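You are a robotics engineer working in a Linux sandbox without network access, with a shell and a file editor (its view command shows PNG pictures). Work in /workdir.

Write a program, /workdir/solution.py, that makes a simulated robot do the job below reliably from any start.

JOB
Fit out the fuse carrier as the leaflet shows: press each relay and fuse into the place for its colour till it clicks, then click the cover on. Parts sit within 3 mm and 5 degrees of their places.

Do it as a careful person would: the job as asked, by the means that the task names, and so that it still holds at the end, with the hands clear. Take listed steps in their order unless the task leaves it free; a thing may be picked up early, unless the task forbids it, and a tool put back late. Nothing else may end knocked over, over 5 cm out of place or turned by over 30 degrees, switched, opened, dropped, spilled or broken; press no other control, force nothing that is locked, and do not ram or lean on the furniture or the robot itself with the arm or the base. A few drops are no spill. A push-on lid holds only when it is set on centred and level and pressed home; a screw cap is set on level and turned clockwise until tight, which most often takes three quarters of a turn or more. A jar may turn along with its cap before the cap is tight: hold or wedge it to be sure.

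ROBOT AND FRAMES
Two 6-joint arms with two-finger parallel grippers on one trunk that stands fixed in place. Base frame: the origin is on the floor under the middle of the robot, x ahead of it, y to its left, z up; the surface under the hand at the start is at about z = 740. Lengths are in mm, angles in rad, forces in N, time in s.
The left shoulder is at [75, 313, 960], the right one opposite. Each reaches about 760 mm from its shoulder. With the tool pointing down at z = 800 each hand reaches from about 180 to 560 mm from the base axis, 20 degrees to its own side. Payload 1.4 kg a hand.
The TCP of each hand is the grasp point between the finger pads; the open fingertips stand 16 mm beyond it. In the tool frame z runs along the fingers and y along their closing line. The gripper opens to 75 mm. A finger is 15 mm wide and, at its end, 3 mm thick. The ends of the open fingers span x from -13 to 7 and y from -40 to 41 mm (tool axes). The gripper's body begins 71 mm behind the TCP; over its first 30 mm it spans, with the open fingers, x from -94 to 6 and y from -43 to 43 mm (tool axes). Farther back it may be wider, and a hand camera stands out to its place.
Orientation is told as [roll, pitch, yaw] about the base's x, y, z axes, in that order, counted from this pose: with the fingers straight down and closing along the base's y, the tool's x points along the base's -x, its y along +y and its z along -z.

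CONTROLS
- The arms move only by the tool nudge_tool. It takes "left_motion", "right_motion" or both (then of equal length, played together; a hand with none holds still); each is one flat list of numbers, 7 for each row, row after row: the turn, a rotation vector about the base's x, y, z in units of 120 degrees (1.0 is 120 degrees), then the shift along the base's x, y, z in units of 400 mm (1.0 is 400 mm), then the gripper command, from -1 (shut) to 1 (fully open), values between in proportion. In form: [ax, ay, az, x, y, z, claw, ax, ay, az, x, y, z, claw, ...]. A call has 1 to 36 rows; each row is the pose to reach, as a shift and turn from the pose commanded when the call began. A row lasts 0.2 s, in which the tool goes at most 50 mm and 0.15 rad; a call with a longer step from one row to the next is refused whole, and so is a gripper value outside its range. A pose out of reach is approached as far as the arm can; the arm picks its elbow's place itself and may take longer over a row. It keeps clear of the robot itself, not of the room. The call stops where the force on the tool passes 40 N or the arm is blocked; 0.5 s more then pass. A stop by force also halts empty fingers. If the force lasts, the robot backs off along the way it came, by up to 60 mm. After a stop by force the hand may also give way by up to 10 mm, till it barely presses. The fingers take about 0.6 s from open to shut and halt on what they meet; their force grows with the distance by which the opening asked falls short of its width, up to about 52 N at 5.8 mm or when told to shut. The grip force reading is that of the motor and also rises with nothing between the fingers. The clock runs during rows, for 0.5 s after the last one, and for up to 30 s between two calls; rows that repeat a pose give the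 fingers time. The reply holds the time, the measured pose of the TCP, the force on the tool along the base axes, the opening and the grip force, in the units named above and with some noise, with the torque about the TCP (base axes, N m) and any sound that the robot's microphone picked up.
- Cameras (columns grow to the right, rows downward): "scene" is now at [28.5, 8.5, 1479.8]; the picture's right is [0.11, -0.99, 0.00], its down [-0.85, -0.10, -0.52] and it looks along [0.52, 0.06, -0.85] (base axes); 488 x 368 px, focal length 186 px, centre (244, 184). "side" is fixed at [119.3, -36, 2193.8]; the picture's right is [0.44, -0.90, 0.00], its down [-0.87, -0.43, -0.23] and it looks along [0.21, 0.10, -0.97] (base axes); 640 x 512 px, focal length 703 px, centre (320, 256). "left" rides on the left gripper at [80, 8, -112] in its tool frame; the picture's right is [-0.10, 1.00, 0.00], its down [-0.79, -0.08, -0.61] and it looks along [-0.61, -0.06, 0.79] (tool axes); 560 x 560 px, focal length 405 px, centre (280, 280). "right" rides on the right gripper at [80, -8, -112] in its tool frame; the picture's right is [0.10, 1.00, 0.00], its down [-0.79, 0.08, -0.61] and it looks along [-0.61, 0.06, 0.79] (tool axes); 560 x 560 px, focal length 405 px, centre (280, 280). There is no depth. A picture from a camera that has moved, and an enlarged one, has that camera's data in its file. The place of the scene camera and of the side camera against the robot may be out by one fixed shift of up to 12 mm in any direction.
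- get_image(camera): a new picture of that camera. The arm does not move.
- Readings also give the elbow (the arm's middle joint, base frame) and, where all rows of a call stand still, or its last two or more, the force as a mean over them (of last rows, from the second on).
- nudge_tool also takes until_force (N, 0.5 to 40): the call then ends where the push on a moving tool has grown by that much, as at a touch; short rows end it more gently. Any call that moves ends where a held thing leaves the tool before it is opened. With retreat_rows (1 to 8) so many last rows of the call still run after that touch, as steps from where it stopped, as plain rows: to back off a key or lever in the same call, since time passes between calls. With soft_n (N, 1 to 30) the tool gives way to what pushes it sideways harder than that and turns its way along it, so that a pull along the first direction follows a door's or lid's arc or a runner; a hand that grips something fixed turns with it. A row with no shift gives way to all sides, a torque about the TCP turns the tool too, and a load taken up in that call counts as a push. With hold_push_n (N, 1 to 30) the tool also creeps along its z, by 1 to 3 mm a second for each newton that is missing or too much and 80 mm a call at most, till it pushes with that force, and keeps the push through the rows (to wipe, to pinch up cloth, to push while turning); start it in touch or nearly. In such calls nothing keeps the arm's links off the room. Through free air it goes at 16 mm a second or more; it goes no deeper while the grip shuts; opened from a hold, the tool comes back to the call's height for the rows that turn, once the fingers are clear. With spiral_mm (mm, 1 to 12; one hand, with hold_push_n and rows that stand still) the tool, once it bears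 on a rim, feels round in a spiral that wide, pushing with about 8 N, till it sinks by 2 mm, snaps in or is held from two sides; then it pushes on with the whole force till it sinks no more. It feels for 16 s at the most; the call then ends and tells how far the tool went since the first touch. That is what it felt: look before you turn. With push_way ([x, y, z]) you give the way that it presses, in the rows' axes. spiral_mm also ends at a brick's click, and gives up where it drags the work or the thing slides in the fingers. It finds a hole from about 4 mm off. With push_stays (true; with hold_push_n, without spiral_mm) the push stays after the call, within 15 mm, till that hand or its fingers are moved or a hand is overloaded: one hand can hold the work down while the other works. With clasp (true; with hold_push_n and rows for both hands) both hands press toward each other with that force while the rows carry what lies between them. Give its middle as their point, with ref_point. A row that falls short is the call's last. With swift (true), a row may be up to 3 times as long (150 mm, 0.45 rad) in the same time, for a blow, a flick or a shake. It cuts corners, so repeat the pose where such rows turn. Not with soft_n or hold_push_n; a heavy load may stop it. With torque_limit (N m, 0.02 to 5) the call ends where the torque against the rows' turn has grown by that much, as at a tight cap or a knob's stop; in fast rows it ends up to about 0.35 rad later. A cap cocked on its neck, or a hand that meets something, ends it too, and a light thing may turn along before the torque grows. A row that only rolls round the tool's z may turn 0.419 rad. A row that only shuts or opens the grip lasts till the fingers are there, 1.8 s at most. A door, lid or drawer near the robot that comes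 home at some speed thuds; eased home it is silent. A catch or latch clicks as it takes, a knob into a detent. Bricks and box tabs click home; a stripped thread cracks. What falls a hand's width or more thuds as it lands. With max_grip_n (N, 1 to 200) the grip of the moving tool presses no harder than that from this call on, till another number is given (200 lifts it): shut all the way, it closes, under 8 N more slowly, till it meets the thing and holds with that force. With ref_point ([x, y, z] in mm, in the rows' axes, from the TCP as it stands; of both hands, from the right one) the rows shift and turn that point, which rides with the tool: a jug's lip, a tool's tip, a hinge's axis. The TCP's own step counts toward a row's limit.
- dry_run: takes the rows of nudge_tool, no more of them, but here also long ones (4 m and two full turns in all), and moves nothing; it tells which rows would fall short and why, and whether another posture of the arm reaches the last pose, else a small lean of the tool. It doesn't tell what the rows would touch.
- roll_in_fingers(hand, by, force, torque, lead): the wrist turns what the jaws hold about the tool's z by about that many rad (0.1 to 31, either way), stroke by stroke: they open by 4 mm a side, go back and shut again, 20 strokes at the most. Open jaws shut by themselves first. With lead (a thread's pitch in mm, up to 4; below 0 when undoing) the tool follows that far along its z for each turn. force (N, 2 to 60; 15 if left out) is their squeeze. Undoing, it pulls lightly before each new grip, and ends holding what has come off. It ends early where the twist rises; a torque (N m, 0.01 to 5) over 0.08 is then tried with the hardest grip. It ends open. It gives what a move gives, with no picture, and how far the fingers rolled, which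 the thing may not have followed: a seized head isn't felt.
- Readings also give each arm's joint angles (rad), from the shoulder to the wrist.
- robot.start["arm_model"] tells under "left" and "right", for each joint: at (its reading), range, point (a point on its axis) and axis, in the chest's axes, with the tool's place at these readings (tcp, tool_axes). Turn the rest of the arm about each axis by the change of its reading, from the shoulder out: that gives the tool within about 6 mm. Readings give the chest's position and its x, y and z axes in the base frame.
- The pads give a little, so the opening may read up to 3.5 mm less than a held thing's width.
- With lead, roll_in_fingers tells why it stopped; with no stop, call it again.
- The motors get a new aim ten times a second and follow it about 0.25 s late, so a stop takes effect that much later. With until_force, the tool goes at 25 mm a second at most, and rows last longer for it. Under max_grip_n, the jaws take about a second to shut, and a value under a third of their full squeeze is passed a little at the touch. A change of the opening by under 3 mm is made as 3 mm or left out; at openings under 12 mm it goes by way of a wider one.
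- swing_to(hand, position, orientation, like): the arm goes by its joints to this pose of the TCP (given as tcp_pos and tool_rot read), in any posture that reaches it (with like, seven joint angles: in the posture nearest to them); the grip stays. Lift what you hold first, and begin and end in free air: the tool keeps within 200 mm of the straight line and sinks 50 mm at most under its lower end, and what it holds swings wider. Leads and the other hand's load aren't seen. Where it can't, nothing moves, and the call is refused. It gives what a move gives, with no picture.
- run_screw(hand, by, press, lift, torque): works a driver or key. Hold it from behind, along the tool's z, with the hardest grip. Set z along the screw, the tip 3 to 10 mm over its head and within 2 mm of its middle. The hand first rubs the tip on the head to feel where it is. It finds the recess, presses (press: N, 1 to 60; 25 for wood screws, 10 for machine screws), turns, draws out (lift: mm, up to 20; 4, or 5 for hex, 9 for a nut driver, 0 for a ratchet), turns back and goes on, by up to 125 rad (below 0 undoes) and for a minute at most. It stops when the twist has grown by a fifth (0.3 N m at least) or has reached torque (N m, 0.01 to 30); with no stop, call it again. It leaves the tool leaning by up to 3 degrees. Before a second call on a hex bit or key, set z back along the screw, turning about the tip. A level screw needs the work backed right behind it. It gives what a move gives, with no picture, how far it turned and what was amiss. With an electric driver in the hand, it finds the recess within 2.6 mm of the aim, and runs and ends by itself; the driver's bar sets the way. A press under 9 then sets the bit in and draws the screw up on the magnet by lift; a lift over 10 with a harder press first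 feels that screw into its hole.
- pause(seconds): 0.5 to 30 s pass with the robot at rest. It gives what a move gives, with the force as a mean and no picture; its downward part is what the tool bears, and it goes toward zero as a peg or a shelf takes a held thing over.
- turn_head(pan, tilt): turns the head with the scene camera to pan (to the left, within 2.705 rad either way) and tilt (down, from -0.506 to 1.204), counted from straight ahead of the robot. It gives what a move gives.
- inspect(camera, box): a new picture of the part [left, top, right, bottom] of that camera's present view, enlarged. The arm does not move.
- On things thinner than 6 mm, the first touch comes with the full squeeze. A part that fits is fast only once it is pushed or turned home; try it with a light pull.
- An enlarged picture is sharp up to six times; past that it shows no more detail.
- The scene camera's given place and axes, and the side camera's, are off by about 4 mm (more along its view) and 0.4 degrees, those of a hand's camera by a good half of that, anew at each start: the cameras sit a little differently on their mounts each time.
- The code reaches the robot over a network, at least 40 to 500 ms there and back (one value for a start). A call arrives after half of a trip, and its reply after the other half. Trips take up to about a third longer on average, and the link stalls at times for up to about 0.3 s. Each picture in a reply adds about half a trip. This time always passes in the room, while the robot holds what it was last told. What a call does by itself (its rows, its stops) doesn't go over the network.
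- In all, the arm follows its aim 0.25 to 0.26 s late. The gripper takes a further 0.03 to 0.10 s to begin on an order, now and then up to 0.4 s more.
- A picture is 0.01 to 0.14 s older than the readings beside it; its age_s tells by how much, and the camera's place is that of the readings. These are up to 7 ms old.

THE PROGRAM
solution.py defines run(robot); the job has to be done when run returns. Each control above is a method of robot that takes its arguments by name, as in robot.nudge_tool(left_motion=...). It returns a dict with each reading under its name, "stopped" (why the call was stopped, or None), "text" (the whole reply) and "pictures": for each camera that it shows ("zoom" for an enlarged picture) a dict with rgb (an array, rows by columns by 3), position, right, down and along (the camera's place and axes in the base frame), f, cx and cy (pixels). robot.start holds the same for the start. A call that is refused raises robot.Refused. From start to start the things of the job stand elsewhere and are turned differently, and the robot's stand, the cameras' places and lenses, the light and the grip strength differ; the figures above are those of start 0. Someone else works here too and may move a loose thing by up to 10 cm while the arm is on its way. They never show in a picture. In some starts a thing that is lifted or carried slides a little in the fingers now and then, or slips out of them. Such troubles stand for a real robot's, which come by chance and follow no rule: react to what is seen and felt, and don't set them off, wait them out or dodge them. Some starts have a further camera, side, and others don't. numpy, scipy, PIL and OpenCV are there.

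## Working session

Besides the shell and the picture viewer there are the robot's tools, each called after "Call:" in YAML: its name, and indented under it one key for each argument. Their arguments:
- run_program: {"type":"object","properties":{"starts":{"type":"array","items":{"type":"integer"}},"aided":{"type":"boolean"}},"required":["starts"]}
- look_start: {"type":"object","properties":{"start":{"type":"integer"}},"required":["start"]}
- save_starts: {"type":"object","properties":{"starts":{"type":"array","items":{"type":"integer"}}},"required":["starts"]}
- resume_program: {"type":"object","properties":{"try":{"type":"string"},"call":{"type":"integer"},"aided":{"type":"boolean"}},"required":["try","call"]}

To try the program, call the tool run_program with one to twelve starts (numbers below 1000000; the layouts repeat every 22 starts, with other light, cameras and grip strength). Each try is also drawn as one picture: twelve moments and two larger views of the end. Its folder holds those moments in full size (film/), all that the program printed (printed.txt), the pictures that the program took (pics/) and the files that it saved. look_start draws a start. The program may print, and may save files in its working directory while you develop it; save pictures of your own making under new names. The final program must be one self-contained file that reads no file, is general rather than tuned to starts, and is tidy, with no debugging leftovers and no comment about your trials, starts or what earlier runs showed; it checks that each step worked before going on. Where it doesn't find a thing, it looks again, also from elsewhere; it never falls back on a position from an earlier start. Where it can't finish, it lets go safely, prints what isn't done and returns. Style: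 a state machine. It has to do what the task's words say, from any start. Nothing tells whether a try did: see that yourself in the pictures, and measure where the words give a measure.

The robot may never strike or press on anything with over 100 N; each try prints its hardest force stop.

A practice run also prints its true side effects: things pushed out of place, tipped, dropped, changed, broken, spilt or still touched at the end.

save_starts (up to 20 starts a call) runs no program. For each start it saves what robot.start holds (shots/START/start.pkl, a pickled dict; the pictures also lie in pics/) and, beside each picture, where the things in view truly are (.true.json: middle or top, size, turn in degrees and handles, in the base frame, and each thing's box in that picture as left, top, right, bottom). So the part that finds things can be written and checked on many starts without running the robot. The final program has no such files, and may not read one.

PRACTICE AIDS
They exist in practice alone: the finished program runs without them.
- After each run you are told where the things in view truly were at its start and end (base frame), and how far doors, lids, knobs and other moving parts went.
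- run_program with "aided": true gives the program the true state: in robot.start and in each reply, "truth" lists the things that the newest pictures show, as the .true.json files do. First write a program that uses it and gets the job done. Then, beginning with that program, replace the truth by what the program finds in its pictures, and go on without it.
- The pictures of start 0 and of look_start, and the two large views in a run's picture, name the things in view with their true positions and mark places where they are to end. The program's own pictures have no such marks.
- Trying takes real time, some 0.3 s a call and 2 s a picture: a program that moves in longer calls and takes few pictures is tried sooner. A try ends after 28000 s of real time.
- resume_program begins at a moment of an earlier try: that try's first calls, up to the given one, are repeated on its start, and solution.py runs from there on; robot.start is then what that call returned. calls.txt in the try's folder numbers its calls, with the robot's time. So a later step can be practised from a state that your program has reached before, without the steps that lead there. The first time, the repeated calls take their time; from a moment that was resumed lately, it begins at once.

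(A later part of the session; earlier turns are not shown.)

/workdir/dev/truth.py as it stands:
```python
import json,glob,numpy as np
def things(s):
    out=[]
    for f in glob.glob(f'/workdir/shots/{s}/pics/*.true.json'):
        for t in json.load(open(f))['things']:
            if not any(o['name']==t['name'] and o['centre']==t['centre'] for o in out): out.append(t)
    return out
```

```bash
cd /workdir && cat src/f_sight.py src/g_hand.py src/j_scene.py
```

```text
# ------------------------------------------------------- recognising things
# Pictures are balanced so that the table has TABLE_COLOUR.

TABLE_COLOUR = np.array([180.0, 169.0, 144.0])
HUES = {"red": (2, 11, 0.3), "orange": (21, 8, 0.3), "yellow": (49, 9, 0.4), "green": (131, 35, 0.25),
        "blue": (222, 35, 0.33), "wood": (33, 5.5, 0.32)}   # hue and its tolerance in degrees, least saturation
BRIGHT_COLOURS = ("red", "orange", "yellow", "green", "blue")


def likeness(rgb, colour):
    """How much each pixel looks like a colour, from 0 to 1."""
    def above(value, limit, softness):
        return np.clip(0.5 + (value - limit) / softness, 0, 1)

    hue, saturation, value = cv2.split(cv2.cvtColor(np.float32(rgb / TABLE_COLOUR[0]), cv2.COLOR_RGB2HSV))
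    warmth = (rgb[..., 0] - rgb[..., 2]) / (rgb.max(-1) + 1)
    if colour == "black":
        glossy = 0.75 * above(0.07, warmth, 0.06) * above(0.9, value, 0.1)
        return np.maximum(above(0.47, value, 0.15), glossy) * above(0.38, saturation, 0.1)
    if colour == "dark":
        return above(0.55, value, 0.15) * above(0.38, saturation, 0.1)
    if colour == "paper":
        return above(0.14, warmth, 0.05) * above(value, 0.55, 0.1) * above(0.2, saturation, 0.1)
    if colour == "table":
        return above(warmth, 0.14, 0.05) * above(0.32, saturation, 0.06) * above(value, 0.45, 0.1)
    middle, tolerance, least = HUES[colour]
    return (above(tolerance, abs((hue - middle + 180) % 360 - 180), 3) * above(saturation, least, 0.1)
            * above(value, 0.16, 0.08))


def blobs(view, mask, least, most, point):
    """The middles of a mask's patches whose areas, in mm2 near a point's level, lie in a range."""
    _, _, boxes, middles = cv2.connectedComponentsWithStats(mask.astype(np.uint8))
    areas = [area / view.scale(view.on_level(middle, point[2])) ** 2 if area > 5 else 0
             for area, middle in zip(boxes[1:, 4], middles[1:])]
    return [middles[1 + i] for i in np.argsort(areas)[::-1] if least < areas[i] < most]


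@dataclass
class Fit:
    """A pose found in a picture."""
    frame: np.ndarray
    score: float     # for ranking rival poses in the same picture
    support: float   # the share of the edges that were found
    fill: float      # the share of the body that has its colour
    shown: float     # the share of the edges that aren't hidden


class Patch:
    """The part of a picture round one thing, made ready for matching a shape."""

    def __init__(self, view, point, radius, colour, blockers, pixels=170):
        self.source = view, point, radius, colour
        self.view = view = view.around(point, radius, pixels / radius)
        self.scale = view.scale(point)
        self.grain = 1 / min(self.scale, self.source[0].scale(point))   # the finest detail, in mm
        self.blockers = [solid for solid in blockers if view.outline([solid]).any()]
        known = view.outline(self.blockers) > 0
        self.own = likeness(blur(view.rgb, 0.7), colour)
        foreign = 1 - likeness(blur(view.rgb, 0.7), "table")
        self.layers = np.log(view.rgb + 25) / 0.08
        self.judged = (view.free > 0) & ~known
        if colour in HUES:
            self.judged |= (view.free > 0) & (self.own > 0.5)
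            self.layers = np.dstack([self.layers, 3 * self.own])
            foreign = np.clip(foreign - self.own, 0, 1)
        self.votes = np.dstack([2 * self.own - 1, foreign - 0.5]) * self.judged[..., None]

    def match(self, shape, frame, reach):
        """Look for each of a shape's edges up to `reach` mm to either side of where it should be."""
        view, worth = self.view, shape.edges_seen(self.view, frame)
        seen = np.flatnonzero(worth)
        points = place(frame, shape.points[seen])
        seen = seen[view.shows(view.pixels(points)) & ~hidden_by(self.blockers, points, view.eye, 0)]
        pixels, normals = across(view, place(frame, shape.points[seen]), shape.directions[seen] @ frame[:3, :3].T)
        span = max(reach, 1.5 * self.grain) * self.scale
        count = int(np.clip(span / 0.5, 3, 16))
        offsets = np.arange(-count - 1, count + 2) * span / count
        spots = pixels[:, None] + offsets[:, None] * normals[:, None]
        stride = normals[:, None] * max(span / count, 0.9 * self.grain * self.scale)
        contrast = length(sample(self.layers, spots + stride) - sample(self.layers, spots - stride))
        before, here, after = contrast[:, :-2], contrast[:, 1:-1], contrast[:, 2:]
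        strength = here ** 2 / (here ** 2 + 1) * ((here >= before) & (here > after))
        peak = (strength * here ** 0.2 * np.exp(-0.7 * (offsets[1:-1] / span) ** 2)).argmax(1)
        before, here, after, strength = (a[np.arange(len(peak)), peak] for a in (before, here, after, strength))
        between = np.clip((after - before) / np.maximum(4 * here - 2 * before - 2 * after, 1e-6), -0.5, 0.5)
        found = pixels + normals * (offsets[peak + 1] + between * span / count)[:, None]
        return Matches(view, shape.points[seen], found, normals, worth[seen] * strength, worth[seen])

    def regions(self, shape, frame):
        """Masks of a shape's body and of the rest of it."""
        body = self.view.outline([shape.body.at(frame)])
        return np.dstack([body, self.view.outline(shape.solids(frame)[1:]) & ~body])

    def judge(self, shape, frame, slack=0.3):
        slack = max(slack, 0.6 * self.grain, 0.006 * shape.radius)
        matches = self.match(shape, frame, 2.5 * slack)
        found = (matches.weights * np.exp(-0.5 * (matches.misses(frame) / slack) ** 2)).sum()
        worth, regions = matches.worth.sum(), self.regions(shape, frame)
        score = (found - 0.4 * worth) + (regions * self.votes).sum() / (2 * shape.spacing * self.scale) ** 2
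        body = (regions[..., 0] > 0) & self.judged
        return Fit(frame, score, found / (worth + 1), self.own[body].sum() / (body.sum() + 1),
                   worth / shape.edges_seen(self.view, frame).sum())

    def refine(self, shape, frame, spread, reach, expected=None):
        """Draw a pose onto the edges, looking less and less far for them."""
        expected = frame if expected is None else expected
        for step in np.geomspace(reach, max(0.45, 1.5 * self.grain), 6):
            frame = fit_pose(frame, [self.match(shape, frame, step)], 0.35 * step, expected, spread)
        return self.judge(shape, frame)

    def slide(self, shape, frames, level):
        """Slide each pose over the picture, on its level or at its distance; gives the best places, best first."""
        view = self.view
        slopes = [cv2.Sobel(self.layers, -1, dx, 1 - dx) / 4 for dx in (1, 0)]
        edges = ((slopes[0] + 1j * slopes[1]) ** 2).sum(-1)
        edges *= view.free / (abs(edges) + 6)
        image = np.dstack([self.votes / (2 * shape.spacing * self.scale) ** 2, edges.real, edges.imag]).astype(np.float32)
        found = []
        for frame in frames:
            worth = shape.edges_seen(view, frame)
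            seen = worth > 0
            pixels, normals = across(view, place(frame, shape.points[seen]), shape.directions[seen] @ frame[:3, :3].T)
            columns, rows = np.clip(np.round(pixels).astype(int), 0, view.size - 1).T
            drawn = np.zeros_like(edges)
            np.add.at(drawn, (rows, columns), worth[seen] * (normals @ (1, 1j)) ** 2)
            template = np.dstack([self.regions(shape, frame), drawn.real, drawn.imag]).astype(np.float32)
            scores = cv2.matchTemplate(image, template[rows.min():rows.max() + 1, columns.min():columns.max() + 1],
                                       cv2.TM_CCORR)
            _, top, _, corner = cv2.minMaxLoc(scores)
            middle = place(frame, shape.middle)
            pixel = view.pixels(middle) + corner - (columns.min(), rows.min())
            moved_to = view.on_level(pixel, middle[2]) if level else view.eye + view.rays(pixel) * length(middle - view.eye)
            found.append((top - 0.35 * worth.sum(), shift(moved_to - middle) @ frame))
        return [frame for _, frame in sorted(found, key=lambda pair: -pair[0])]

    def search(self, shape, frames, spread, level=True):
        """The best fit that can be reached from any of these poses."""
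        coarse = Patch(*self.source, self.blockers, pixels=40)
        fits = [self.refine(shape, frame, spread, 2.5 * coarse.grain) for frame in coarse.slide(shape, frames, level)[:8]]
        return max(fits, key=lambda fit: fit.score)


def lying_poses(shape, view, pixel, level, leaning=False):
    """All the ways in which a thing may lie on a level with its body at a pixel."""
    rests = list(RESTS.get(shape, [np.eye(4)]))
    if leaning:
        rests += [turn(axis, angle * DEG) @ rests[0] for axis in (0, 1) for angle in (-40, -18, 18, 40)]
    frames = []
    for rest in rests:
        yaws = np.arange(0, 180 if abs(rest[2, 2]) > 0.99 else 360, 12 if shape in RESTS else 5) * DEG
        if shape is LEAFLET:
            yaws = heading(view.rays(pixel)) + np.arange(-135, -44, 5) * DEG
        for frame in shape.resting(turn(2, yaws) @ rest, level):
            middle = place(frame, shape.middle)
            frames.append(shift(view.on_level(pixel, middle[2]) - middle) @ frame)
    return frames


def read_plan(view, leaflet):
    """The colours that the leaflet's picture from above gives to K1..K4 and F1..F8."""
    expected = leaflet @ PLAN_ON_LEAFLET
    patch = Patch(view, expected[:3, 3], 100, "dark", [])
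    fit = max((patch.refine(PLAN, expected @ shift(start), spread_of((10, 10, 8), 0.02, expected), 5)
               for start in corners((-7, 0, 7), (-7, 0, 7), 0)), key=lambda fit: fit.score)
    maps = np.dstack([likeness(blur(patch.view.rgb, 0.7), colour) for colour in BRIGHT_COLOURS])
    colours = []
    for spot in np.vstack([RELAY_PLACES, FUSE_PLACES]):
        area = (spot + corners(np.arange(-8, 9), np.arange(-9, 10, 3), 0)) * PLAN_SCALE
        shares = sample(maps, patch.view.pixels(place(fit.frame, area))).mean(0)
        colours.append(BRIGHT_COLOURS[shares.argmax()] if shares.max() > 0.12 else "black")
    trace("leaflet", fit.support, fit.fill, colours)
    return colours if fit.support > 0.5 and "black" not in colours[len(RELAY_PLACES):] else None
# ---------------------------------------------------------- the hand's bulk

FINGER_CORNER = np.array([7.0, 0.0, 14.2])   # the fingertip's corner on the camera's side
FINGERTIP = np.array([1.5, 0.0, 16.0])       # the middle of the fingers' ends


def slabs(*sections):
    """A body through rectangles across the tool, each given as z, x from, x to, y from, y to."""
    return Solid.around(np.vstack([corners((x0, x1), (y0, y1), z) for z, x0, x1, y0, y1 in sections]))


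def skin(solid, spacing):
    """Points spread over a body's surface."""
    points = [solid.corners]
    for triangle in solid.corners[ConvexHull(solid.corners).simplices]:
        a, b = grid(*[np.linspace(0, 1, int(2 * cdist(triangle, triangle).max() / spacing) + 2)] * 2)
        points.append((np.column_stack([a, b, 1 - a - b]) @ triangle)[a + b < 1.001])
    points = np.vstack(points)
    kept = []
    while len(points):
        kept.append(points[0])
        points = points[length(points - points[0]) > spacing * (0.4 if len(kept) < len(solid.corners) else 0.8)]
    return np.array(kept)


FINGER = [slabs((16, -4, 7, 0, 3), (-4, -27, 7, 0, 7)),
          slabs((-4, -27, 7, 0, 7), (-55, -94, 7, 0, 23), (-71, -94, 7, 0, 25))]
PALM = [slabs((-64, -94, 6, -45, 45), (-102, -94, 6, -45, 45)),
        slabs((-102, -78, -10, -34, 34), (-195, -78, -10, -34, 34))]
LINKS = [Solid.block(42, 45, -45, UPPER_ARM + 42), Solid.around(corners((-90, 35), (-38, 38), (-35, FOREARM + 35))),
         Solid.block(45, 36, -32, WRIST + 32)]
FINGER_SKIN = np.vstack([skin(FINGER[0], 6), skin(FINGER[1], 17)])
LINK_SKINS = [skin(link, 60) for link in LINKS[1:]]
OTHER_FINGER = np.diag([1.0, -1.0, 1.0, 1.0])


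class Hand:
    """The gripper with its camera, in the tool frame."""

    def __init__(self, mount):
        camera = Solid.block(14, 14, -24, 4).at(mount)
        stick = Solid.around(np.vstack([CUBE * 5 + place(mount, -12 * EZ), CUBE * 5 + (-15, 0, -115)]))
        self.fixed = PALM + [camera, stick]
        self.fixed_skin = np.vstack([skin(solid, spacing) for solid, spacing in zip(self.fixed, (30, 40, 18, 20))])

    def solids(self, width, tool):
        return [piece.at(tool @ side @ shift(EY * width / 2)) for side in (np.eye(4), OTHER_FINGER)
                for piece in FINGER] + [solid.at(tool) for solid in self.fixed]

    def skin(self, width):
        finger = FINGER_SKIN + EY * width / 2
        return np.vstack([finger, finger * (1, -1, 1), self.fixed_skin])
# ---------------------------------------------------------------- the scene

TABLE_HEIGHT = 740.0   # roughly; the carrier gives the exact height
COVER_SEAT = -7.5
CARRIER_SOLIDS = [Solid.around(np.vstack([corners((-124.7, 124.7), (-57.2, 57.2), 0),
                                          corners((-130, 130), (-63, 63), (-9, -CARRIER_HEIGHT))])),
                  Solid.block(153.5, 70, -CARRIER_HEIGHT, 4 - CARRIER_HEIGHT)]
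BOLTS = [Solid.block(6, 6, 4, 10).at(shift(spot)) for spot in corners((-143, 143), (-52, 52), -CARRIER_HEIGHT)]
TRUNK = [Solid.around(corners((-150, 150), (-400, 400), (860, 902))), Solid.around(corners((-90, 90), (-90, 90), (900, 1600)))]
WORK_AREA = corners((150, 900), (-760, 760), TABLE_HEIGHT)


@dataclass(eq=False)
class Thing:
    shape: Shape
    colour: str
    frame: np.ndarray
    support: float = 1.0
    setbacks: int = 0

    @property
    def middle(self):
        return place(self.frame, self.shape.middle)

    def solids(self):
        return [LEAFLET_STAND.at(self.frame)] if self.shape is LEAFLET else self.shape.solids(self.frame)


@dataclass(eq=False)
class Socket:
    """A place on the carrier, with the part that the leaflet asks for and its step there."""
    name: str
    shape: Shape
    colour: str
    seat: np.ndarray
    step: int
    filled: bool = False
    clicked: bool = False
    setbacks: int = 0


class Scene:
    """Where everything is, as last seen."""

    def __init__(self, carrier):
        self.carrier = carrier
        self.things = []     # all that lies loose
        self.sockets = []
        self.dismissed = []  # patches of colour that turned out to be no part
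        self.overview = None

    @property
    def table(self):
        return self.carrier[2, 3] - CARRIER_HEIGHT

    def all_of(self, shape, colour=None):
        return [thing for thing in self.things if thing.shape is shape and colour in (None, thing.colour)]

    def carrier_moved(self, carrier):
        """Calibration has found the carrier's true pose; all that was seen beside it goes along."""
        for thing in self.things:
            thing.frame = carrier @ inverse(self.carrier) @ thing.frame
        self.carrier = carrier

    def solids(self, but=None, opaque=False):
        """All that stands on the table, but for one thing or the part in one socket."""
        out = [solid.at(self.carrier) for solid in CARRIER_SOLIDS + BOLTS]
        for socket in self.sockets:
            if socket.filled and socket is not but:
                out += socket.shape.solids(self.carrier @ socket.seat)[:1 if opaque else 2]
        for thing in self.things:
            if thing is not but:
                out += thing.solids()[:1 if opaque and thing.shape is COVER else None]
        return out

    def obstacles(self, but=None):
        return self.solids(but) + TRUNK + [Solid.block(3000, 3000, self.table - 300, self.table)]

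    def tops(self):
        """The bodies on whose flat tops a part can come to lie."""
        return ([solid.at(self.carrier) for solid in CARRIER_SOLIDS]
                + [thing.solids()[-1] for thing in self.things if thing.shape in RACKS + [COVER]])

    def level_under(self, point):
        levels = [top.corners[:, 2].max() for top in self.tops()]
        return max([self.table] + [level for level, top in zip(levels, self.tops())
                                   if top.distance(np.r_[point[:2], level - 1]) < 0])

    def bare(self, points, view=None):
        """Whether a view, or else the head's last one, shows bare table under each point."""
        view = view or self.overview
        pixels = view.pixels(points * (1, 1, 0) + EZ * self.table)
        colours = sample(view.rgb, pixels[..., None, :] + corners((-2, 0, 2), (-2, 0, 2), 0)[:, :2]).mean(-2)
        return view.shows(pixels) & (likeness(colours.reshape(1, -1, 3), "table").reshape(points.shape[:-1]) > 0.5)

    def on_table(self, view, spot, blockers):
        """Whether a spot is mostly surrounded by table and by the things known to be on it."""
        ring = spot + place(turn(2, np.arange(16) * np.pi / 8), 48 * EX)
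        ring = ring[view.shows(view.pixels(ring)) & ~hidden_by(blockers, ring, view.eye, 0)]
        return len(ring) > 4 and (self.bare(ring, view) | hidden_by(self.solids(), ring, view.eye, 5)).mean() > 0.55

    def settled(self, shape, frame, eye):
        """A seen pose made level if it nearly is, and slid along the line of sight onto what bears it."""
        middle = place(frame, shape.middle)
        up = frame[:3, :3] @ np.round(frame[2, :3])
        if up[2] > np.cos(4 * DEG) * length(up):
            frame = shift(middle) @ from_twist(np.r_[0, 0, 0, np.cross(up, EZ)]) @ shift(-middle) @ frame
        levels = [self.table, self.level_under(middle) if shape in RESTS else self.table]
        rise = min((level - place(frame, shape.corners)[:, 2].min() for level in levels), key=abs)
        return shift((eye - middle) * np.clip(rise, -5, 5) / (eye - middle)[2]) @ frame

    def identify(self, view, pixel, shapes, colour, blockers, but=None):
        """Which of these shapes fits best at a pixel, and its fit."""
        best = None, Fit(np.eye(4), -np.inf, 0, 0, 0)
        others = self.solids(but, opaque=True)
        for shape in shapes:
            levels, leaning = {self.table}, False
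            spot = view.on_level(pixel, self.table + shape.middle[2])
            if shape in RESTS:
                levels = {top.corners[:, 2].max() for top in self.tops()} | levels
                levels = [z for z in levels if self.level_under(view.on_level(pixel, z + 8)) == z] or [self.table]
                spot = view.on_level(pixel, min(levels) + 8)
                leaning = clearance(others, spot - 4 * EZ) < shape.radius
            patch = Patch(view, spot, 1.3 * shape.radius + 16, colour, others + blockers)
            frames = [frame for level in levels for frame in lying_poses(shape, view, pixel, level, leaning)]
            fit = patch.search(shape, frames, self.looseness(shape))
            if shape not in RESTS:
                fit = patch.refine(shape, fit.frame, self.looseness(shape), 0.08 * shape.radius)
            if fit.score > best[1].score:
                best = shape, fit
        return best

    @staticmethod
    def looseness(shape):
        tilt = 0.06 if shape in RESTS else 0.003
        return spread_of((0.2 * shape.radius, 0.2 * shape.radius, 1.5), (tilt, tilt, 0.3))

    def refit(self, view, thing, blockers):
        """Look for a known thing near where it was."""
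        shape = thing.shape
        patch = Patch(view, thing.middle, 1.3 * shape.radius + 16, thing.colour, self.solids(thing, True) + blockers)
        return patch.refine(shape, thing.frame, self.looseness(shape), 3 + 0.02 * shape.radius)

    def update(self, view, blockers):
        """Follow the known things in a wide view, drop those that have gone, and find the others."""
        for thing in list(self.things):
            if view.shows(view.pixels(thing.middle)):
                fit = self.refit(view, thing, blockers)
                if fit.shown > 0.35 and (fit.support < 0.3 or fit.fill < 0.35):
                    trace("gone", thing.shape.name, thing.colour, thing.middle, fit.support, fit.fill, fit.shown)
                    self.things.remove(thing)
                    self.dismissed.clear()
                elif fit.shown > 0.7 and length(place(fit.frame, thing.shape.middle) - thing.middle) > 4:
                    thing.frame = self.settled(thing.shape, fit.frame, view.eye)
        self.discover(view, blockers)

    def examine(self, view, thing, blockers):
        """The fit of a known thing in a close view, however it lies there now; None if it has gone."""
        fit = self.refit(view, thing, blockers)
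        if fit.support < 0.7 or fit.shown < 0.7:
            _, other = self.identify(view, view.pixels(thing.middle), [thing.shape], thing.colour, blockers, thing)
            fit = other if other.score > fit.score + 3 else fit
        trace("  examined", fit.score, fit.support, fit.fill, fit.shown)
        return fit if fit.support > 0.4 and fit.support + fit.fill > 0.75 and fit.shown > 0.2 else None

    def discover(self, view, blockers):
        """Find the things in a view that aren't known yet."""
        smooth = blur(view.rgb, 1)
        for shape, colour, least, most in ((LEAFLET, "paper", 2e4, 9e5), (RACKS[0], "wood", 3e3, 4e4),
                                           (RACKS[1], "wood", 2e3, 4e4), (COVER, "dark", 400, 3000)):
            if not self.all_of(shape):
                for pixel in self.unexplained(view, smooth, colour, least, most, blockers)[:8]:
                    if self.adopt(view, pixel, [shape], colour, blockers):
                        break
        for colour in BRIGHT_COLOURS:
            for pixel in self.unexplained(view, smooth, colour, 60, 3500, blockers):
                self.adopt(view, pixel, [FUSE, RELAY], colour, blockers)
        for pixel in self.unexplained(view, smooth, "dark", 150, 3500, blockers):
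            self.adopt(view, pixel, [RELAY], "black", blockers)

    def unexplained(self, view, smooth, colour, least, most, blockers):
        """Pixels in the work area with a patch of a colour that no known thing accounts for."""
        if colour in BRIGHT_COLOURS:
            known = [s.shape.body.at(self.carrier @ s.seat) for s in self.sockets if s.filled and s.colour == colour]
            known += [t.solids()[0] for t in self.things if t.colour == colour or t.shape is LEAFLET]
        else:
            known = self.solids(opaque=True)
        mask = (likeness(smooth, colour) > 0.5) & (view.outline([s.grown(2) for s in known] + blockers) == 0)
        side = max(2, round({"paper": 6, "dark": 5}.get(colour, 2) * view.scale(self.carrier[:3, 3])))
        mask = cv2.morphologyEx(mask.astype(np.uint8), cv2.MORPH_OPEN, np.ones((min(side, 15),) * 2))
        if colour == "paper":
            mask = cv2.morphologyEx(mask, cv2.MORPH_CLOSE, np.ones((min(3 * side, 45),) * 2))
        level = self.table + (LEAFLET.middle[2] if colour == "paper" else 10)
        pixels = blobs(view, mask, least, most, EZ * level)
        return [pixel for pixel in pixels
                if (abs(view.on_level(pixel, level) - WORK_AREA.mean(0)) < np.ptp(WORK_AREA, axis=0) / 2 + 60 * EX)[:2].all()]

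    def adopt(self, view, pixel, shapes, colour, blockers):
        """Take what lies at a pixel into the scene if it has one of these shapes."""
        ray = view.on_level(pixel, self.table)
        if any(kind == (shapes, colour) and length(ray - spot) < 5 for kind, spot in self.dismissed):
            return False
        if shapes[0] in RESTS and not self.on_table(view, view.on_level(pixel, self.table + 8), blockers):
            return False
        shape, fit = self.identify(view, pixel, shapes, colour, blockers)
        thing = Thing(shape, colour, self.settled(shape, fit.frame, view.eye), fit.support)
        good = (fit.support > 0.48 and fit.fill > 0.5 and fit.shown > 0.2 and fit.score > 30 * fit.shown
                and clearance(self.solids(), thing.middle) > 0)
        trace("  found" if good else "  no", shape.name, colour, thing.middle, fit.score, fit.support, fit.fill, fit.shown)
        if good:
            self.things.append(thing)
        else:
            self.dismissed.append(((shapes, colour), ray))
        return good
```

```bash
cd /workdir && cat src/k_planner.py; cat dev/harness.py dev/snap.py dev/lg dev/only.py dev/short.py
```

```text
# ----------------------------------------------------------------- planning

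HALF_TURNS = np.array([np.eye(4), turn(2, np.pi)])   # every part fits either way round
STANDOFF = 32.0   # how far short of its goal a hand stops to look
SIDE_GRIP = (58 * DEG, 215 * DEG)   # grips that leave a part's top free for the other hand


class Grips:
    """Ways to hold a thing, each as the tool's pose in the thing's frame."""

    def __init__(self, shape, tools):
        self.shape, self.tools = shape, tools
        self.axis = np.abs(tools[:, :3, 1]).argmax(1)   # along which the fingers close
        self.width = (shape.high - shape.low)[self.axis]
        self.angle = np.arctan2(tools[:, 2, 0], -tools[:, 2, 2])   # 0 straight from the top
        self.from_top = abs(self.angle) < 42 * DEG
        self.from_side = (self.angle - SIDE_GRIP[0]) % (2 * np.pi) < SIDE_GRIP[1] - SIDE_GRIP[0]
        pad = corners(np.arange(-9, 7.1, 1.0), 0, np.arange(1.5, 15.6, 1.0))
        pad = pad[FINGER[0].distance(pad + EY) < 0.01]
        self.bite = (shape.body.distance(place(tools, pad)) < 0).mean(1)   # the pad's share that bears

    @staticmethod
    def usual(shape):
        angles = np.arange(-60, 31, 6) if shape is COVER else np.arange(-180, 180, 7.5)
        depths = {FUSE: (3.2, 1.8, 0), RELAY: (1, -3), COVER: (6, 2)}[shape]
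        quarter, angle, depth = grid(np.arange(4) * np.pi / 2, angles * DEG, depths)
        spot = shape.middle - vectors(z=2.5 * np.sin(angle) ** 2 * (shape is not COVER))
        return Grips(shape, turn(2, quarter) @ shift(spot) @ turn(1, angle) @ POINTING_DOWN
                     @ shift(vectors(z=depth) - FINGERTIP))


GRIPS = {shape: Grips.usual(shape) for shape in (FUSE, RELAY, COVER)}
LOAD_SKIN = {shape: np.vstack([skin(piece, 30 if shape is COVER else 12) for piece in shape.pieces]) for shape in GRIPS}


def backed(tool, distance=STANDOFF):
    return tool @ shift(-distance * EZ)


def raised(tool, height):
    return shift(height * EZ) @ tool


def awkwardness(joints):
    """A cost for postures near the joints' ends; infinite beyond them."""
    room = np.minimum(joints - JOINT_LOW, JOINT_HIGH - joints)
    return np.where(room.min(-1) > 0.015, np.exp(-np.maximum(room, 0) / (0.1, 0.1, 0.3, 0.1, 0.1, 0.1)).sum(-1), np.inf)


def cheapest(costs, surcharge, most=400, batch=16):
    """The index with the least cost once a slow surcharge is added, and that cost; None if there is none."""
    order = np.argsort(costs)[:min(most, np.isfinite(costs).sum())]
    best = None, np.inf
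    for first in range(0, len(order), batch):
        chosen = order[first:first + batch]
        if costs[chosen[0]] > best[1] - 0.02:
            break
        totals = costs[chosen] + surcharge(chosen)
        if totals.min() < best[1]:
            best = chosen[totals.argmin()], totals.min()
    return best


def crowding(room, ample=5.0):
    """A cost for little room; infinite for none."""
    return np.where(room > 0, np.maximum(1 - room / ample, 0) ** 2, np.inf)


@dataclass
class Reach:
    """A planned pose of one hand on a thing."""
    arm: Arm
    grip: np.ndarray   # the tool's pose in the thing's frame
    opening: float
    frame: np.ndarray = None   # where the thing is to be, if not where it is now


class Planner:
    """Finds grips, postures and paths that are in reach and clear of everything."""

    def __init__(self, rig, scene):
        self.rig, self.scene = rig, scene
        self.random = np.random.default_rng(0)

    def room(self, arm, joints, width, obstacles, load=None):
        """The room to spare between an arm and the obstacles, for each posture."""
        frames = link_frames(arm.base, joints + arm.misreading(joints))
        hand = arm.hand.skin(width)
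        margins = np.minimum(0.07 * (FINGERTIP[2] - hand[:, 2]), 10) + 0.5
        rooms = [clearance(obstacles, place(frames[-1], hand)) - margins]
        rooms += [clearance(obstacles, place(frame, points)) - 8 for frame, points in zip(frames[2:], LINK_SKINS)]
        if load is not None:
            rooms.append(clearance(obstacles, place(frames[-1], load)) - 1)
        return np.concatenate(rooms, -1).min(-1)

    def path(self, arm, goal):
        """A joint path through free air."""
        obstacles = self.scene.obstacles() + self.rig.other(arm).solids(loaded=True)
        load = place(arm.hold, LOAD_SKIN[arm.part.shape]) if arm.part else None

        def lifted(joints, height):
            tool = arm.tool_at(joints)
            inward = unit((arm.base - tool[:3, 3]) * (1, 1, 0))
            return np.clip(arm.joints_for(shift((EZ + 0.2 * inward) * height) @ tool), JOINT_LOW + 0.05, JOINT_HIGH - 0.05)

        def shortfall(stops):
            parts = [np.linspace(a, b, int(np.abs(b - a).max() / 0.05) + 2) for a, b in zip(stops, stops[1:])]
            joints = np.vstack(parts)
            room = self.room(arm, joints, arm.width, obstacles, load)
            way = np.r_[0, np.cumsum(length(np.diff(forward(arm.base, joints)[:, :3, 3], axis=0)))]
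            return (np.minimum(np.minimum(room[0] + 0.2 * way, room[-1] + 0.2 * (way[-1] - way)) - 4, 18) - room).max()

        ends = np.array([arm.joints, goal])
        routes = [[]] + [[lifted(end, height) for end, height in zip(ends, heights) if height]
                         for heights in ((0, 60), (60, 0), (60, 60), (130, 130))]
        routes += [[lifted(ends[0], 60 * (k % 2)), ends.mean(0) + self.random.normal((0, -0.4, 0.2, 0, 0, 0), 0.3),
                    lifted(goal, 60 * (k // 2 % 2))] for k in range(24)]
        best = np.inf, None
        for route in routes:
            route = [np.clip(stop, JOINT_LOW + 0.02, JOINT_HIGH - 0.02) for stop in route] + [goal]
            best = min(best, (shortfall([arm.joints] + route), route), key=lambda pair: pair[0])
            if best[0] <= 0:
                break
        trace("  path", arm.name, len(best[1]), best[0])
        if best[0] > 10:
            raise Setback("no clear path")
        return best[1]

    def vantage(self, arm, point, distances, liking):
        """A posture in which the hand's camera sees a point past the fingers; `liking` rates joints and sight lines."""
        count = 1500
        yaw, pitch, roll = self.random.uniform((-2.0, -0.8, -0.7), (2.0, 0.6, 0.7), (count, 3)).T
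        turned = turn(2, heading(point - arm.base) + yaw) @ turn(1, pitch) @ turn(0, roll) @ POINTING_DOWN
        sights = place(turned, unit(np.array([-0.33, 0, 0.95])))
        eyes = point - sights * self.random.uniform(*distances, (count, 1))
        joints = arm.joints_for(shift(eyes - place(turned, arm.mount[:3, 3])) @ turned)
        obstacles = self.scene.obstacles() + self.rig.other(arm).solids()
        index, _ = cheapest(0.3 * awkwardness(joints) - liking(joints, sights),
                            lambda some: crowding(self.room(arm, joints[some], arm.width, obstacles) - 24))
        return None if index is None else joints[index]

    def seatings(self, arm, grips, socket):
        """For each grip, the cost of pressing the part home with it, and the seat's pose that goes with that."""
        seats = socket.seat @ HALF_TURNS
        costs = np.full((2, len(grips.tools)), np.inf)
        obstacles = self.scene.obstacles(socket) if socket.shape is not COVER else TRUNK + [
            solid for leaflet in self.scene.all_of(LEAFLET) for solid in leaflet.solids()]
        for seat, cost in zip(seats, costs):
            tools = self.scene.carrier @ seat @ grips.tools
            joints = arm.joints_for(tools)
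            rough = (2 * awkwardness(joints) + awkwardness(arm.joints_for(raised(tools, 50))) + 1 - grips.bite
                     + grips.angle ** 2 + 0.3 * (grips.width > 50))
            for width in set(grips.width):
                some = np.isfinite(rough) & grips.from_top & (grips.width == width) & (joints[:, 2] > ELBOW_BEND + 0.4)
                cost[some] = rough[some] + crowding(self.room(arm, joints[some], width + 8, obstacles))
        return costs.min(0), seats[costs.argmin(0)]

    def steps_to_go(self, socket):
        """For each arm and usual grip, about how many more holds it takes to seat the part."""
        grips = GRIPS[socket.shape]
        seatings = {arm: self.seatings(arm, grips, socket)[0] for arm in self.rig.arms}
        crosswise = {arm: np.array([costs[grips.axis != axis].min() for axis in (0, 1)])[grips.axis]
                     for arm, costs in seatings.items()}
        steps = {}
        for arm in self.rig.arms:
            taken = crosswise[self.rig.other(arm)]
            options = [0.3 * seatings[arm], np.where(np.isfinite(np.minimum(taken, crosswise[arm])), 3.0, 5.0)]
            if socket.shape is not COVER:
                options.append(np.where(grips.from_side, np.minimum(1 + 0.2 * taken, 3), np.inf)
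                               + np.maximum(80 * DEG - abs(grips.angle), 0))
            if socket.shape is RELAY:
                options.append(np.where(grips.from_top, 2.5, np.inf))
            steps[arm] = np.min(options, 0)
        return steps

    def pick(self, thing, steps, frame=None, most=400):
        """The best way to pick a thing up where it lies, or at a given pose, and its cost."""
        grips, frame = GRIPS[thing.shape], thing.frame if frame is None else frame
        obstacles = self.scene.obstacles(thing)
        ground = [obstacles.pop()] + thing.shape.solids(frame)[1:] * (thing.shape is COVER)
        tools = frame @ grips.tools
        best = None, np.inf
        for arm, gap in itertools.product(self.rig.arms, (6.0, 3.0)):
            joints, before = arm.joints_for(tools), arm.joints_for(backed(tools))

            def surcharge(some):
                out = np.zeros(len(some))
                for width in set(grips.width[some]):
                    same = grips.width[some] == width
                    at, off, opening = joints[some[same]], before[some[same]], width + 2 * gap
                    out[same] = (1.5 * crowding(self.room(arm, np.array([at, off]), opening, obstacles).min(0))
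                                 + crowding(self.room(arm, at, opening, ground) + 0.5, 0.5))
                return out

            costs = (steps[arm] + 0.6 * (awkwardness(joints) + awkwardness(before)) + 0.4 * (gap < 5)
                     + 0.2 / np.maximum(grips.bite, 1e-3) + 2 * (1 + tools[:, 2, 2]))
            costs[(grips.bite < 0.15) | (tools[:, 2, 2] > -0.45)] = np.inf
            index, cost = cheapest(np.where(costs < best[1], costs, np.inf), surcharge, most)
            if cost < best[1]:
                best = Reach(arm, grips.tools[index], grips.width[index] + 2 * gap), cost
        return best

    def put_down(self, arm, steps):
        """A free spot on the table for the held thing, from where it can be picked up best."""
        thing, grips = arm.part, GRIPS[arm.part.shape]
        shape, scene = thing.shape, self.scene
        spots = corners(np.arange(230, 700, 22), np.arange(-560, 561, 22), scene.table)
        ring = place(turn(2, np.arange(8) * np.pi / 4), 60 * EX)
        free = clearance(scene.solids(), spots + 3 * EZ, 80)
        keep = (free > min(shape.radius + 8, 65)) & scene.bare(spots) & (
            scene.bare(spots[:, None] + ring) | (clearance(scene.solids(), spots[:, None] + ring, 80) < 70)).all(1)
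        if not keep.any():
            raise Setback("no free spot on the table")
        rests = np.array([rest @ half for rest in RESTS.get(shape, [np.eye(4)]) for half in HALF_TURNS])
        rests = rests[(rests @ inverse(arm.hold))[:, 2, 2] < -0.45]
        count = 9000
        spot, rest = self.random.choice(np.flatnonzero(keep), count), self.random.choice(rests, count)
        frames = shape.resting(shift(spots[spot]) @ turn(2, self.random.uniform(0, 2 * np.pi, count)) @ rest
                               @ shift(-shape.middle), scene.table)
        tools = frames @ inverse(arm.hold)
        joints = arm.joints_for(tools)
        costs = (awkwardness(joints) + awkwardness(arm.joints_for(raised(tools, STANDOFF))) - free[spot] / 100
                 + length(spots[spot] - (350, 0, scene.table)) / 800)
        onward, live = np.full(count, 9.0), np.isfinite(costs) & ((shape is not FUSE) | (abs(rest[:, 2, 0]) > 0.9))
        for picker in self.rig.arms:
            square = (np.abs(np.sin(2 * grips.angle)) < 0.01) | (grips.angle < 0) & grips.from_top
            order = np.argsort(np.where(square, steps[picker] - 0.01 * grips.bite, np.inf))[:square.sum()]
            _, firsts = np.unique(grips.tools[order, :3, :3].round(2) + 0.0, axis=0, return_index=True)
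            for index in order[firsts]:
                tools = frames @ grips.tools[index]
                some = live & (tools[:, 2, 2] < -0.75) & (onward > steps[picker][index])
                onward[some] = np.minimum(onward[some], steps[picker][index] + awkwardness(picker.joints_for(tools[some])))
        solids = scene.solids()

        def surcharge(some):
            return (crowding(self.room(arm, joints[some], arm.width + 14, solids + TRUNK), 15)
                    + crowding(self.room(arm, joints[some], arm.width, scene.obstacles()[-1:]) + 3, 1)
                    + crowding(clearance(solids, place(frames[some], LOAD_SKIN[shape])).min(1) - 8, 25))

        index, cost = cheapest(costs + onward, surcharge, 3000, 64)
        trace("  put down", cost, onward[index or 0])
        if index is None:
            raise Setback("no free spot in reach")
        return frames[index]

    def handover(self, giver, wanted):
        """Where the other hand can take the held part with one of the usual grips, rated by `wanted`."""
        taker, shape = self.rig.other(giver), giver.part.shape
        grips, held = GRIPS[shape], Grips(shape, inverse(giver.hold)[None])
        giving = [solid for width in held.width[0] + np.array([0, 10]) for solid in giver.hand.solids(width, held.tools[0])]
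        wanted = np.where(grips.axis != held.axis[0], wanted, np.inf)
        for index in np.flatnonzero(np.isfinite(wanted)):
            tool, opening = grips.tools[index], grips.width[index] + 12
            leaving = place(np.array([backed(held.tools[0], d) for d in (0, 20, 45)]), giver.hand.skin(held.width[0]))
            gap = min(clearance(giving, place(np.array([tool, backed(tool)]), taker.hand.skin(opening))).min(),
                      clearance(taker.hand.solids(opening, tool), leaving).min())
            wanted[index] += 2 * crowding(gap, 6)
        count = 30000
        spots = self.random.uniform((260, -260, 60), (520, 260, 200), (count, 3)) + EZ * self.scene.table
        yaw, pitch, roll = self.random.uniform((-1.4, -1.5, -np.pi), (1.4, 0.3, np.pi), (count, 3)).T
        tools = (shift(spots) @ turn(2, heading(spots - giver.base) + yaw) @ turn(1, pitch) @ turn(2, roll)
                 @ POINTING_DOWN)
        gives, frames = giver.joints_for(tools), tools @ giver.hold
        base = (awkwardness(gives) + awkwardness(giver.joints_for(backed(tools, 45))) + (spots[:, 2] - self.scene.table) / 200
                + 1 - clearance(self.scene.tops(), spots * (1, 1, 0) + EZ * (self.scene.table + 2), 70) / 70)
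        gives, frames, base = (a[np.isfinite(base)] for a in (gives, frames, base))
        obstacles = self.scene.obstacles()
        best = None, np.inf
        for index in np.argsort(wanted)[:min(6, np.isfinite(wanted).sum())]:
            tools, opening = frames @ grips.tools[index], grips.width[index] + 12
            takes = taker.joints_for(np.array([tools, backed(tools)]))

            def surcharge(some):
                apart = [min(self.room(taker, takes[:, k], opening, giver.solids(gives[k])[-len(LINKS):]).min(),
                             self.room(giver, gives[k], giver.width, taker.solids(takes[0, k])[-len(LINKS):])) for k in some]
                return crowding(np.min([self.room(taker, takes[:, some], opening, obstacles).min(0), apart,
                                        self.room(giver, gives[some], giver.width, obstacles)], 0) - 10, 15)

            costs = wanted[index] + base + awkwardness(takes).sum(0)
            choice, cost = cheapest(np.where(costs < best[1], costs, np.inf), surcharge, 200)
            if cost < best[1]:
                best = Reach(taker, grips.tools[index], opening, frames[choice]), cost
        trace("  handover", best[1], np.sort(wanted)[:3])
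        return best[0]

    def touch(self, thing, frames, obstacles):
        """How shut fingertips can bear on a thing's top at each of these poses."""
        body = place(thing.frame, thing.shape.body.corners)
        heights = np.linspace(thing.middle[2], body[:, 2].max(), 60)
        column = vectors(*thing.middle[:2], heights)
        top = column[thing.shape.body.at(thing.frame).distance(column) < 0.01][-1]
        best = None, np.inf
        for arm in self.rig.arms:
            yaw, lean, roll = grid(np.arange(-20, 21, 20) * DEG, np.arange(0, 71, 4) * DEG, np.arange(-110, 111, 22) * DEG)
            turned = turn(2, heading(top - arm.base) + yaw) @ turn(1, -lean) @ turn(2, roll) @ POINTING_DOWN
            ends = place(turned, corners((-3, 6), (-2.5, 2.5), FINGERTIP[2]))
            bearing = np.exp(ends[..., 2:].min(1, keepdims=True) - ends[..., 2:])
            grips = inverse(thing.frame) @ shift(top - (ends * bearing).sum(1) / bearing.sum(1)) @ turned
            joints = arm.joints_for(np.array(frames)[:, None] @ grips)
            index, cost = cheapest(awkwardness(joints).sum(0) + lean ** 2 + 0.1 * abs(roll),
                                   lambda some: crowding(self.room(arm, joints[:, some], 0, obstacles).min(0) + 2))
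            if cost < best[1]:
                best = Reach(arm, grips[index], 0.0, frames[-1]), cost
        return best[0]

    def drag(self, thing, steps):
        """How to slide a thing under a fingertip to where it can be picked up, or at least nearer."""
        solids = self.scene.solids(thing)
        points = place(thing.frame, LOAD_SKIN[thing.shape])
        tight = min(clearance(solids, points).min() - 1.5, 2)
        way, far = grid(np.arange(24) * np.pi / 12, (25, 50, 90, 140))
        moves = vectors(far * np.cos(way), far * np.sin(way))
        swept = points + (np.linspace(0, 1, 12)[:, None, None] * moves)[..., None, :]
        gaps = clearance(solids, swept).min(-1)
        away = np.min([length((thing.middle + moves - arm.base)[:, :2]) for arm in self.rig.arms], 0)
        costs = np.maximum(away - 450, 0) / 100 + far / 200 - gaps[-1] / 20 + 3 * (gaps.min(0) < tight)
        fallback = None
        for index in np.argsort(costs)[:14]:
            frames = [shift(share * moves[index]) @ thing.frame for share in (0, 0.33, 0.67, 1)]
            reach = self.touch(thing, frames, self.scene.obstacles(thing))
            if reach and self.pick(thing, steps, frames[-1], 60)[0]:
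                return reach
            fallback = fallback or reach
        return fallback
import pickle as _pk, time as _time, os as _os
np.set_printoptions(precision=2, suppress=True, linewidth=250)
_LOG = open('log.txt', 'w'); _N = [0]; _T0 = _time.time(); _CALLS = [0]; _TRUTH = [None]
_os.makedirs('views', exist_ok=True)
def trace(*w):
    if w and isinstance(w[0], str) and w[0] == 'view':
        v, rig = w[1:]; _N[0] += 1; v.n = _N[0]
        d = dict(v.__dict__); d['rgb'] = cv2.imencode('.png', np.clip(v.rgb[..., ::-1]*.8, 0, 255).round().astype(np.uint8), [cv2.IMWRITE_PNG_COMPRESSION, 1])[1]
        if v.free is not None: d['free'] = cv2.imencode('.png', v.free)[1]
        d['arms'] = {a.name: dict(joints=a.joints, drift=a.drift, tool=a.tool, width=a.width, hold=a.hold, mount=a.mount) for a in rig.arms}
        d['gain'] = 1.25; d['truth'] = _TRUTH[0]; d['call'] = _CALLS[0]
        _pk.dump(d, open(f'views/{_N[0]:04d}.pkl', 'wb')); return
    s = ' '.join(f'{x:.2f}' if isinstance(x, (float, np.floating)) else ' '.join(str(x).split()) if isinstance(x, np.ndarray) else str(x) for x in w)
    print(f'c{_CALLS[0]} v{_N[0]} {_time.time()-_T0:.0f}s {s}', file=_LOG, flush=True)
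_call = Rig.call
def _logged(self, control, **k):
    _CALLS[0] += 1
    r = _call(self, control, **k)
    _TRUTH[0] = r.get('truth', _TRUTH[0])
    x = [l for l in r['text'].split('\n') if not l.startswith(('left_', 'right_', 't:', 'chest', 'head', 'right joints', 'left joints', 'stopped in'))]
    if x and control not in ('inspect', 'get_image'): trace('  TEXT', ' | '.join(x)[:300])
    return r
Rig.call = _logged

import traceback as _tb, gzip as _gz, types as _ty
_os.makedirs('states', exist_ok=True)
_MOVES = open('moves.pkl', 'wb')
_send = Rig.send
def _sent(self, arm, aims, **k):
    q0, a0, parts = arm.joints, arm.aim, arm.lag.parts.copy()
    r = _send(self, arm, aims, **k)
    _pk.dump(dict(call=_CALLS[0], arm=arm.name, q0=q0, aim0=a0, aims=np.array(aims), q1=arm.joints, stopped=r, parts=parts, force=arm.force, torque=arm.torque, width=arm.width, opening=arm.opening, t=self.reply['t'], goal=getattr(arm, 'goal', None)), _MOVES); _MOVES.flush()
    arm.goal = None
    return r
Rig.send = _sent
_follow = Rig.follow
def _followed(self, arm, path, *a, **k):
    arm.goal = np.atleast_2d(path)[-1]
    return _follow(self, arm, path, *a, **k)
Rig.follow = _followed
SNAP
_trace = trace
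def trace(*w):
    if w and isinstance(w[0], str) and w[0] == 'STATE' and JOB.calibrated:
        save_job(f'states/{_CALLS[0]:04d}_{w[1]}.pkl', JOB, globals())
        w += (f't={JOB.rig.reply["t"]:.0f}',)
    _trace(*w)

def resumed(robot, path):
    job = load_job(path, robot, globals()); globals()['JOB'] = job
    name = _os.path.basename(path)[:-4]
    _CALLS[0] = int(name[:4]); job.state = State[name[5:]]
    _TRUTH[0] = robot.start.get('truth')
    return job

def finish_job(job):
    try: job.run()
    except Exception:
        trace('CRASH', _tb.format_exc()); raise

def run(robot):
    job = Job(robot); globals()['JOB'] = job
    finish_job(job)

import pickle as _pk
def _named(G):
    d = {k: v for k, v in G.items() if isinstance(v, (type, G['Shape'])) and not k.startswith('_') and (not isinstance(v, type) or v.__module__ == G['Job'].__module__)}
    d.update({f'RACK{i}': r for i, r in enumerate(G['RACKS'])}); d.update({f'State.{s.name}': s for s in G['State']})
    return d
def save_job(path, job, G):
    ids = {id(v): k for k, v in _named(G).items()}; ids[id(job.rig.robot)] = 'robot'
    def make(cls): pass
    class P(_pk.Pickler):
        def persistent_id(self, o):
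            if id(o) in ids: return ids[id(o)]
            if isinstance(o, np.ndarray) and o.ndim == 3 and o.shape[2] == 3 and o.size > 3e5:
                return ('img', o.dtype.str, cv2.imencode('.jpg', np.clip(o * .8, 0, 255).astype(np.uint8), [cv2.IMWRITE_JPEG_QUALITY, 60])[1].tobytes())
    P(open(path, 'wb')).dump(job)
def load_job(path, robot, G):
    named = _named(G); named['robot'] = robot
    class U(_pk.Unpickler):
        def persistent_load(self, k):
            if isinstance(k, tuple): return np.clip(cv2.imdecode(np.frombuffer(k[2], np.uint8), 1) * 1.25, 0, 255).astype(k[1])
            return named[k]
    return U(open(path, 'rb')).load()
#!/bin/bash
# lg RUN [from-call] [to-call]
awk -v a=${2:-0} -v b=${3:-999999} '{c=substr($1,2)+0} c>=a && c<=b' /workdir/runs/$1/log.txt | grep -v -E "  found|  no |  path|  carrier|  examined" | cut -c1-220
_read = Job.read_leaflet
def _only(self):
    s = _read(self)
    self.scene.sockets = [k for k in self.scene.sockets if k.name in ONLY]
    return s
Job.read_leaflet = _only
MOST_SETBACKS, MOST_STATES = 4, 75
```

```bash
cd /workdir && cat dev/t_cal.py; echo ------; cat dev/t_cal3.py; echo -----; cat dev/off.py; ls runs; df -h . | tail -1
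```

```text
from off import *
import truth
R={'016_start0':(470.6,141.1),'019_start1':(516.3,-32.9),'019_start2':(474.9,193.1),'020_start4':(494,18),'020_start7':None}
J={r:load_job(sorted(glob.glob(f'/workdir/runs/{r}/states/*'))[2],None,vars(full)) for r in R}
for j in J.values():
    cal=j.calibration
    for a in j.rig.arms: cal.sightings[a.name]=[(q,d,s) for q,d,s in cal.sightings[a.name] if length(to_twist(inverse(cal.carrier)@a.tool_at(q,d)@a.mount@s)[:3])<20]
def fk(base,q,geo):
    # geo: 7 x 6 twists inserted before each joint
    q=q.T; steps=[shift(base),shift(EX*SHOULDER_OUT),shift(EZ*UPPER_ARM),shift(EZ*FOREARM),shift(EZ*WRIST),np.eye(4)]
    rots=[turn(2,q[0]),turn(1,q[1]),turn(1,q[2]-ELBOW_BEND),turn(1,q[3]+ELBOW_BEND),turn(0,-q[4]),turn(2,q[5])]
    T=np.eye(4); G=from_twist(geo)
    for s,r,g in zip(steps,rots,G): T=T@s@g@r
    return T@shift(WRIST_TO_TCP)
def solve(j,cs,geo=np.zeros((6,6)),gain=0,sin=0,fix=None,prior=ARM_PRIOR,scale=0):
    cal=j.calibration; A=j.rig.arms; gi=np.flatnonzero(geo); n=24+len(gi)+6*(gain>0)+12*(sin>0)+(scale>0)
    D=[list(map(np.array,zip(*cal.sightings[a.name]))) for a in A]; L=[gravity_load(a.base,d[0]) for a,d in zip(A,D)]
    C0=cal.first_guess.copy()
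    if fix is not None: C0[:2,3]=fix
    def car(x): c=x[:4]*cs; return C0@shift(c[:3])@turn(2,c[3])
    def res(x,raw=False):
        out=[x]; B=inverse(car(x)); M=[]
        for a,(q,dr,seen),l,p in zip(A,D,L,x[4:].reshape(2,n)):
            e=p[:24].reshape(4,6)*prior; g=np.zeros(36); g[gi]=p[24:24+len(gi)]*geo.ravel()[gi]; k=24+len(gi)
            qq=q+e[0]+e[1]*l+e[2]*dr
            if gain: qq=qq+gain*p[k:k+6]*(q-q.mean(0)); k+=6
            if sin: qq=qq+sin*(p[k:k+6]*np.sin(2*q)+p[k+6:k+12]*np.cos(2*q)); k+=12
            if scale: seen=seen.copy(); seen[:,2,3]*=1+scale*p[k]
            m=a.drawn_mount@from_twist(e[3]); tw=to_twist(B@fk(a.base,qq,g.reshape(6,6))@m@seen); M.append(tw)
            out+=[(tw/Calibration.SIGHTING_SPREAD).ravel(),(place(m,cal.fingertips[a.name])-(7,0,14.2))/.25]
        return np.vstack(M) if raw else np.concatenate(out)
    s=least_squares(res,np.zeros(4+2*n),method='lm',xtol=1e-3,ftol=1e-3)
    ev=2*s.cost+np.linalg.slogdet(s.jac.T@s.jac)[1]
    return car(s.x),ev,res(s.x,True),s.x[4:].reshape(2,n)
------
from t_cal import *
z=np.zeros((6,6)); g=z.copy(); g[0,3:5]=.008
for r in ('020_start4','019_start2'):
    j=J[r]; C,ev,M,x=solve(j,[.1,.1,.1,.01],geo=g,fix=R[r]); n=len(j.calibration.sightings['left'])
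    print(r,ev,x[1,:24].reshape(4,6))
    for (q,d,s),m in zip(j.calibration.sightings['right'],M[n:]): print(q,d.astype(int),m/D6,round(length(s[:3,3])))
for name,k in dict(sin=dict(sin=.01),gain=dict(gain=.02),sag=dict(prior=ARM_PRIOR*[[1],[4],[1],[1]]),mount=dict(prior=ARM_PRIOR*[[1],[1],[1],[3]]),sc=dict(scale=.02)).items():
    print(name,[round(solve(J[r],[6,6,1,.01],geo=g,**k)[1]) for r in R])
-----
import sys,pickle,glob,time; sys.path.insert(0,'/workdir/dev')
import full
from full import *
from mont import mont
np.set_printoptions(precision=2,suppress=True,linewidth=200)
def verbose(on=True): full.trace=(lambda *a: print(*a) if a[0]!='view' else None) if on else (lambda *a:None)
def lv(run,n):
    d=pickle.load(open(f'/workdir/runs/{run}/views/{n:04d}.pkl','rb'))
    v=View(d['camera'],cv2.imdecode(d['rgb'],1)[...,::-1].copy(),d['focal'],d['centre'],d['frame'],None if d['free'] is None else cv2.imdecode(d['free'],0))
    for k in d:
        if k not in ('rgb','free'): setattr(v,k,d[k])
    v.rgb=v.rgb.astype(np.float32)*d.get('gain',1)
    return v
def nv(run): return len(glob.glob(f'/workdir/runs/{run}/views/*.pkl'))
def bgr(v,g=.7): return (255*np.clip(v.rgb[...,::-1]/255.,0,1)**g).astype(np.uint8)
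def dots(im,uv,c=(0,0,255),r=1):
    for u in np.reshape(uv,(-1,2)):
        if abs(u).max()<5000: cv2.circle(im,tuple(int(round(x*16)) for x in u),int(r*16),c,-1,cv2.LINE_AA,4)
    return im
def label(im,t): cv2.putText(im,str(t),(4,18),0,.6,(255,0,255),2); return im
D6=np.array([1,1,1,DEG,DEG,DEG])
def wire(v,shape,frame,radius=None,size=240,text=''):
    radius=radius or shape.radius*1.4; c=place(frame,shape.middle); k=size/2/(radius*v.scale(c)); o=v.pixels(c)*k-size/2
    im=cv2.warpAffine(bgr(v),np.column_stack([np.eye(2)*k,-o]),(size,size),flags=cv2.INTER_CUBIC)
    return label(dots(im,v.pixels(place(frame,shape.points[shape.edges_seen(v,frame)>0]))*k-o,(255,0,255),.6),text)
exec(open('/workdir/dev/snap.py').read())
def lj(run,call):
    f=sorted(glob.glob(f'/workdir/runs/{run}/states/{call:04d}_*.pkl' if isinstance(call,int) else f'/workdir/runs/{run}/states/{call}.pkl'))[0]
    return load_job(f,None,vars(full))
def moves(run):
    f=open(f'/workdir/runs/{run}/moves.pkl','rb'); out=[]
    while True:
        try: out.append(pickle.load(f))
        except EOFError: return out
003_start0
004_start8
005_start0
006_start0
007_start0
008_start14
008_start3
008_start8
009_start8
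010_start8
011_start0
012_start0
013_start0
013_start14
013_start7
014_start0
015_start0
016_start0
017_start0
018_start0
019_start1
019_start2
020_start4
020_start7
021_start4
022_start4
/dev/vda        252G  2.5G   79G   3% /
```

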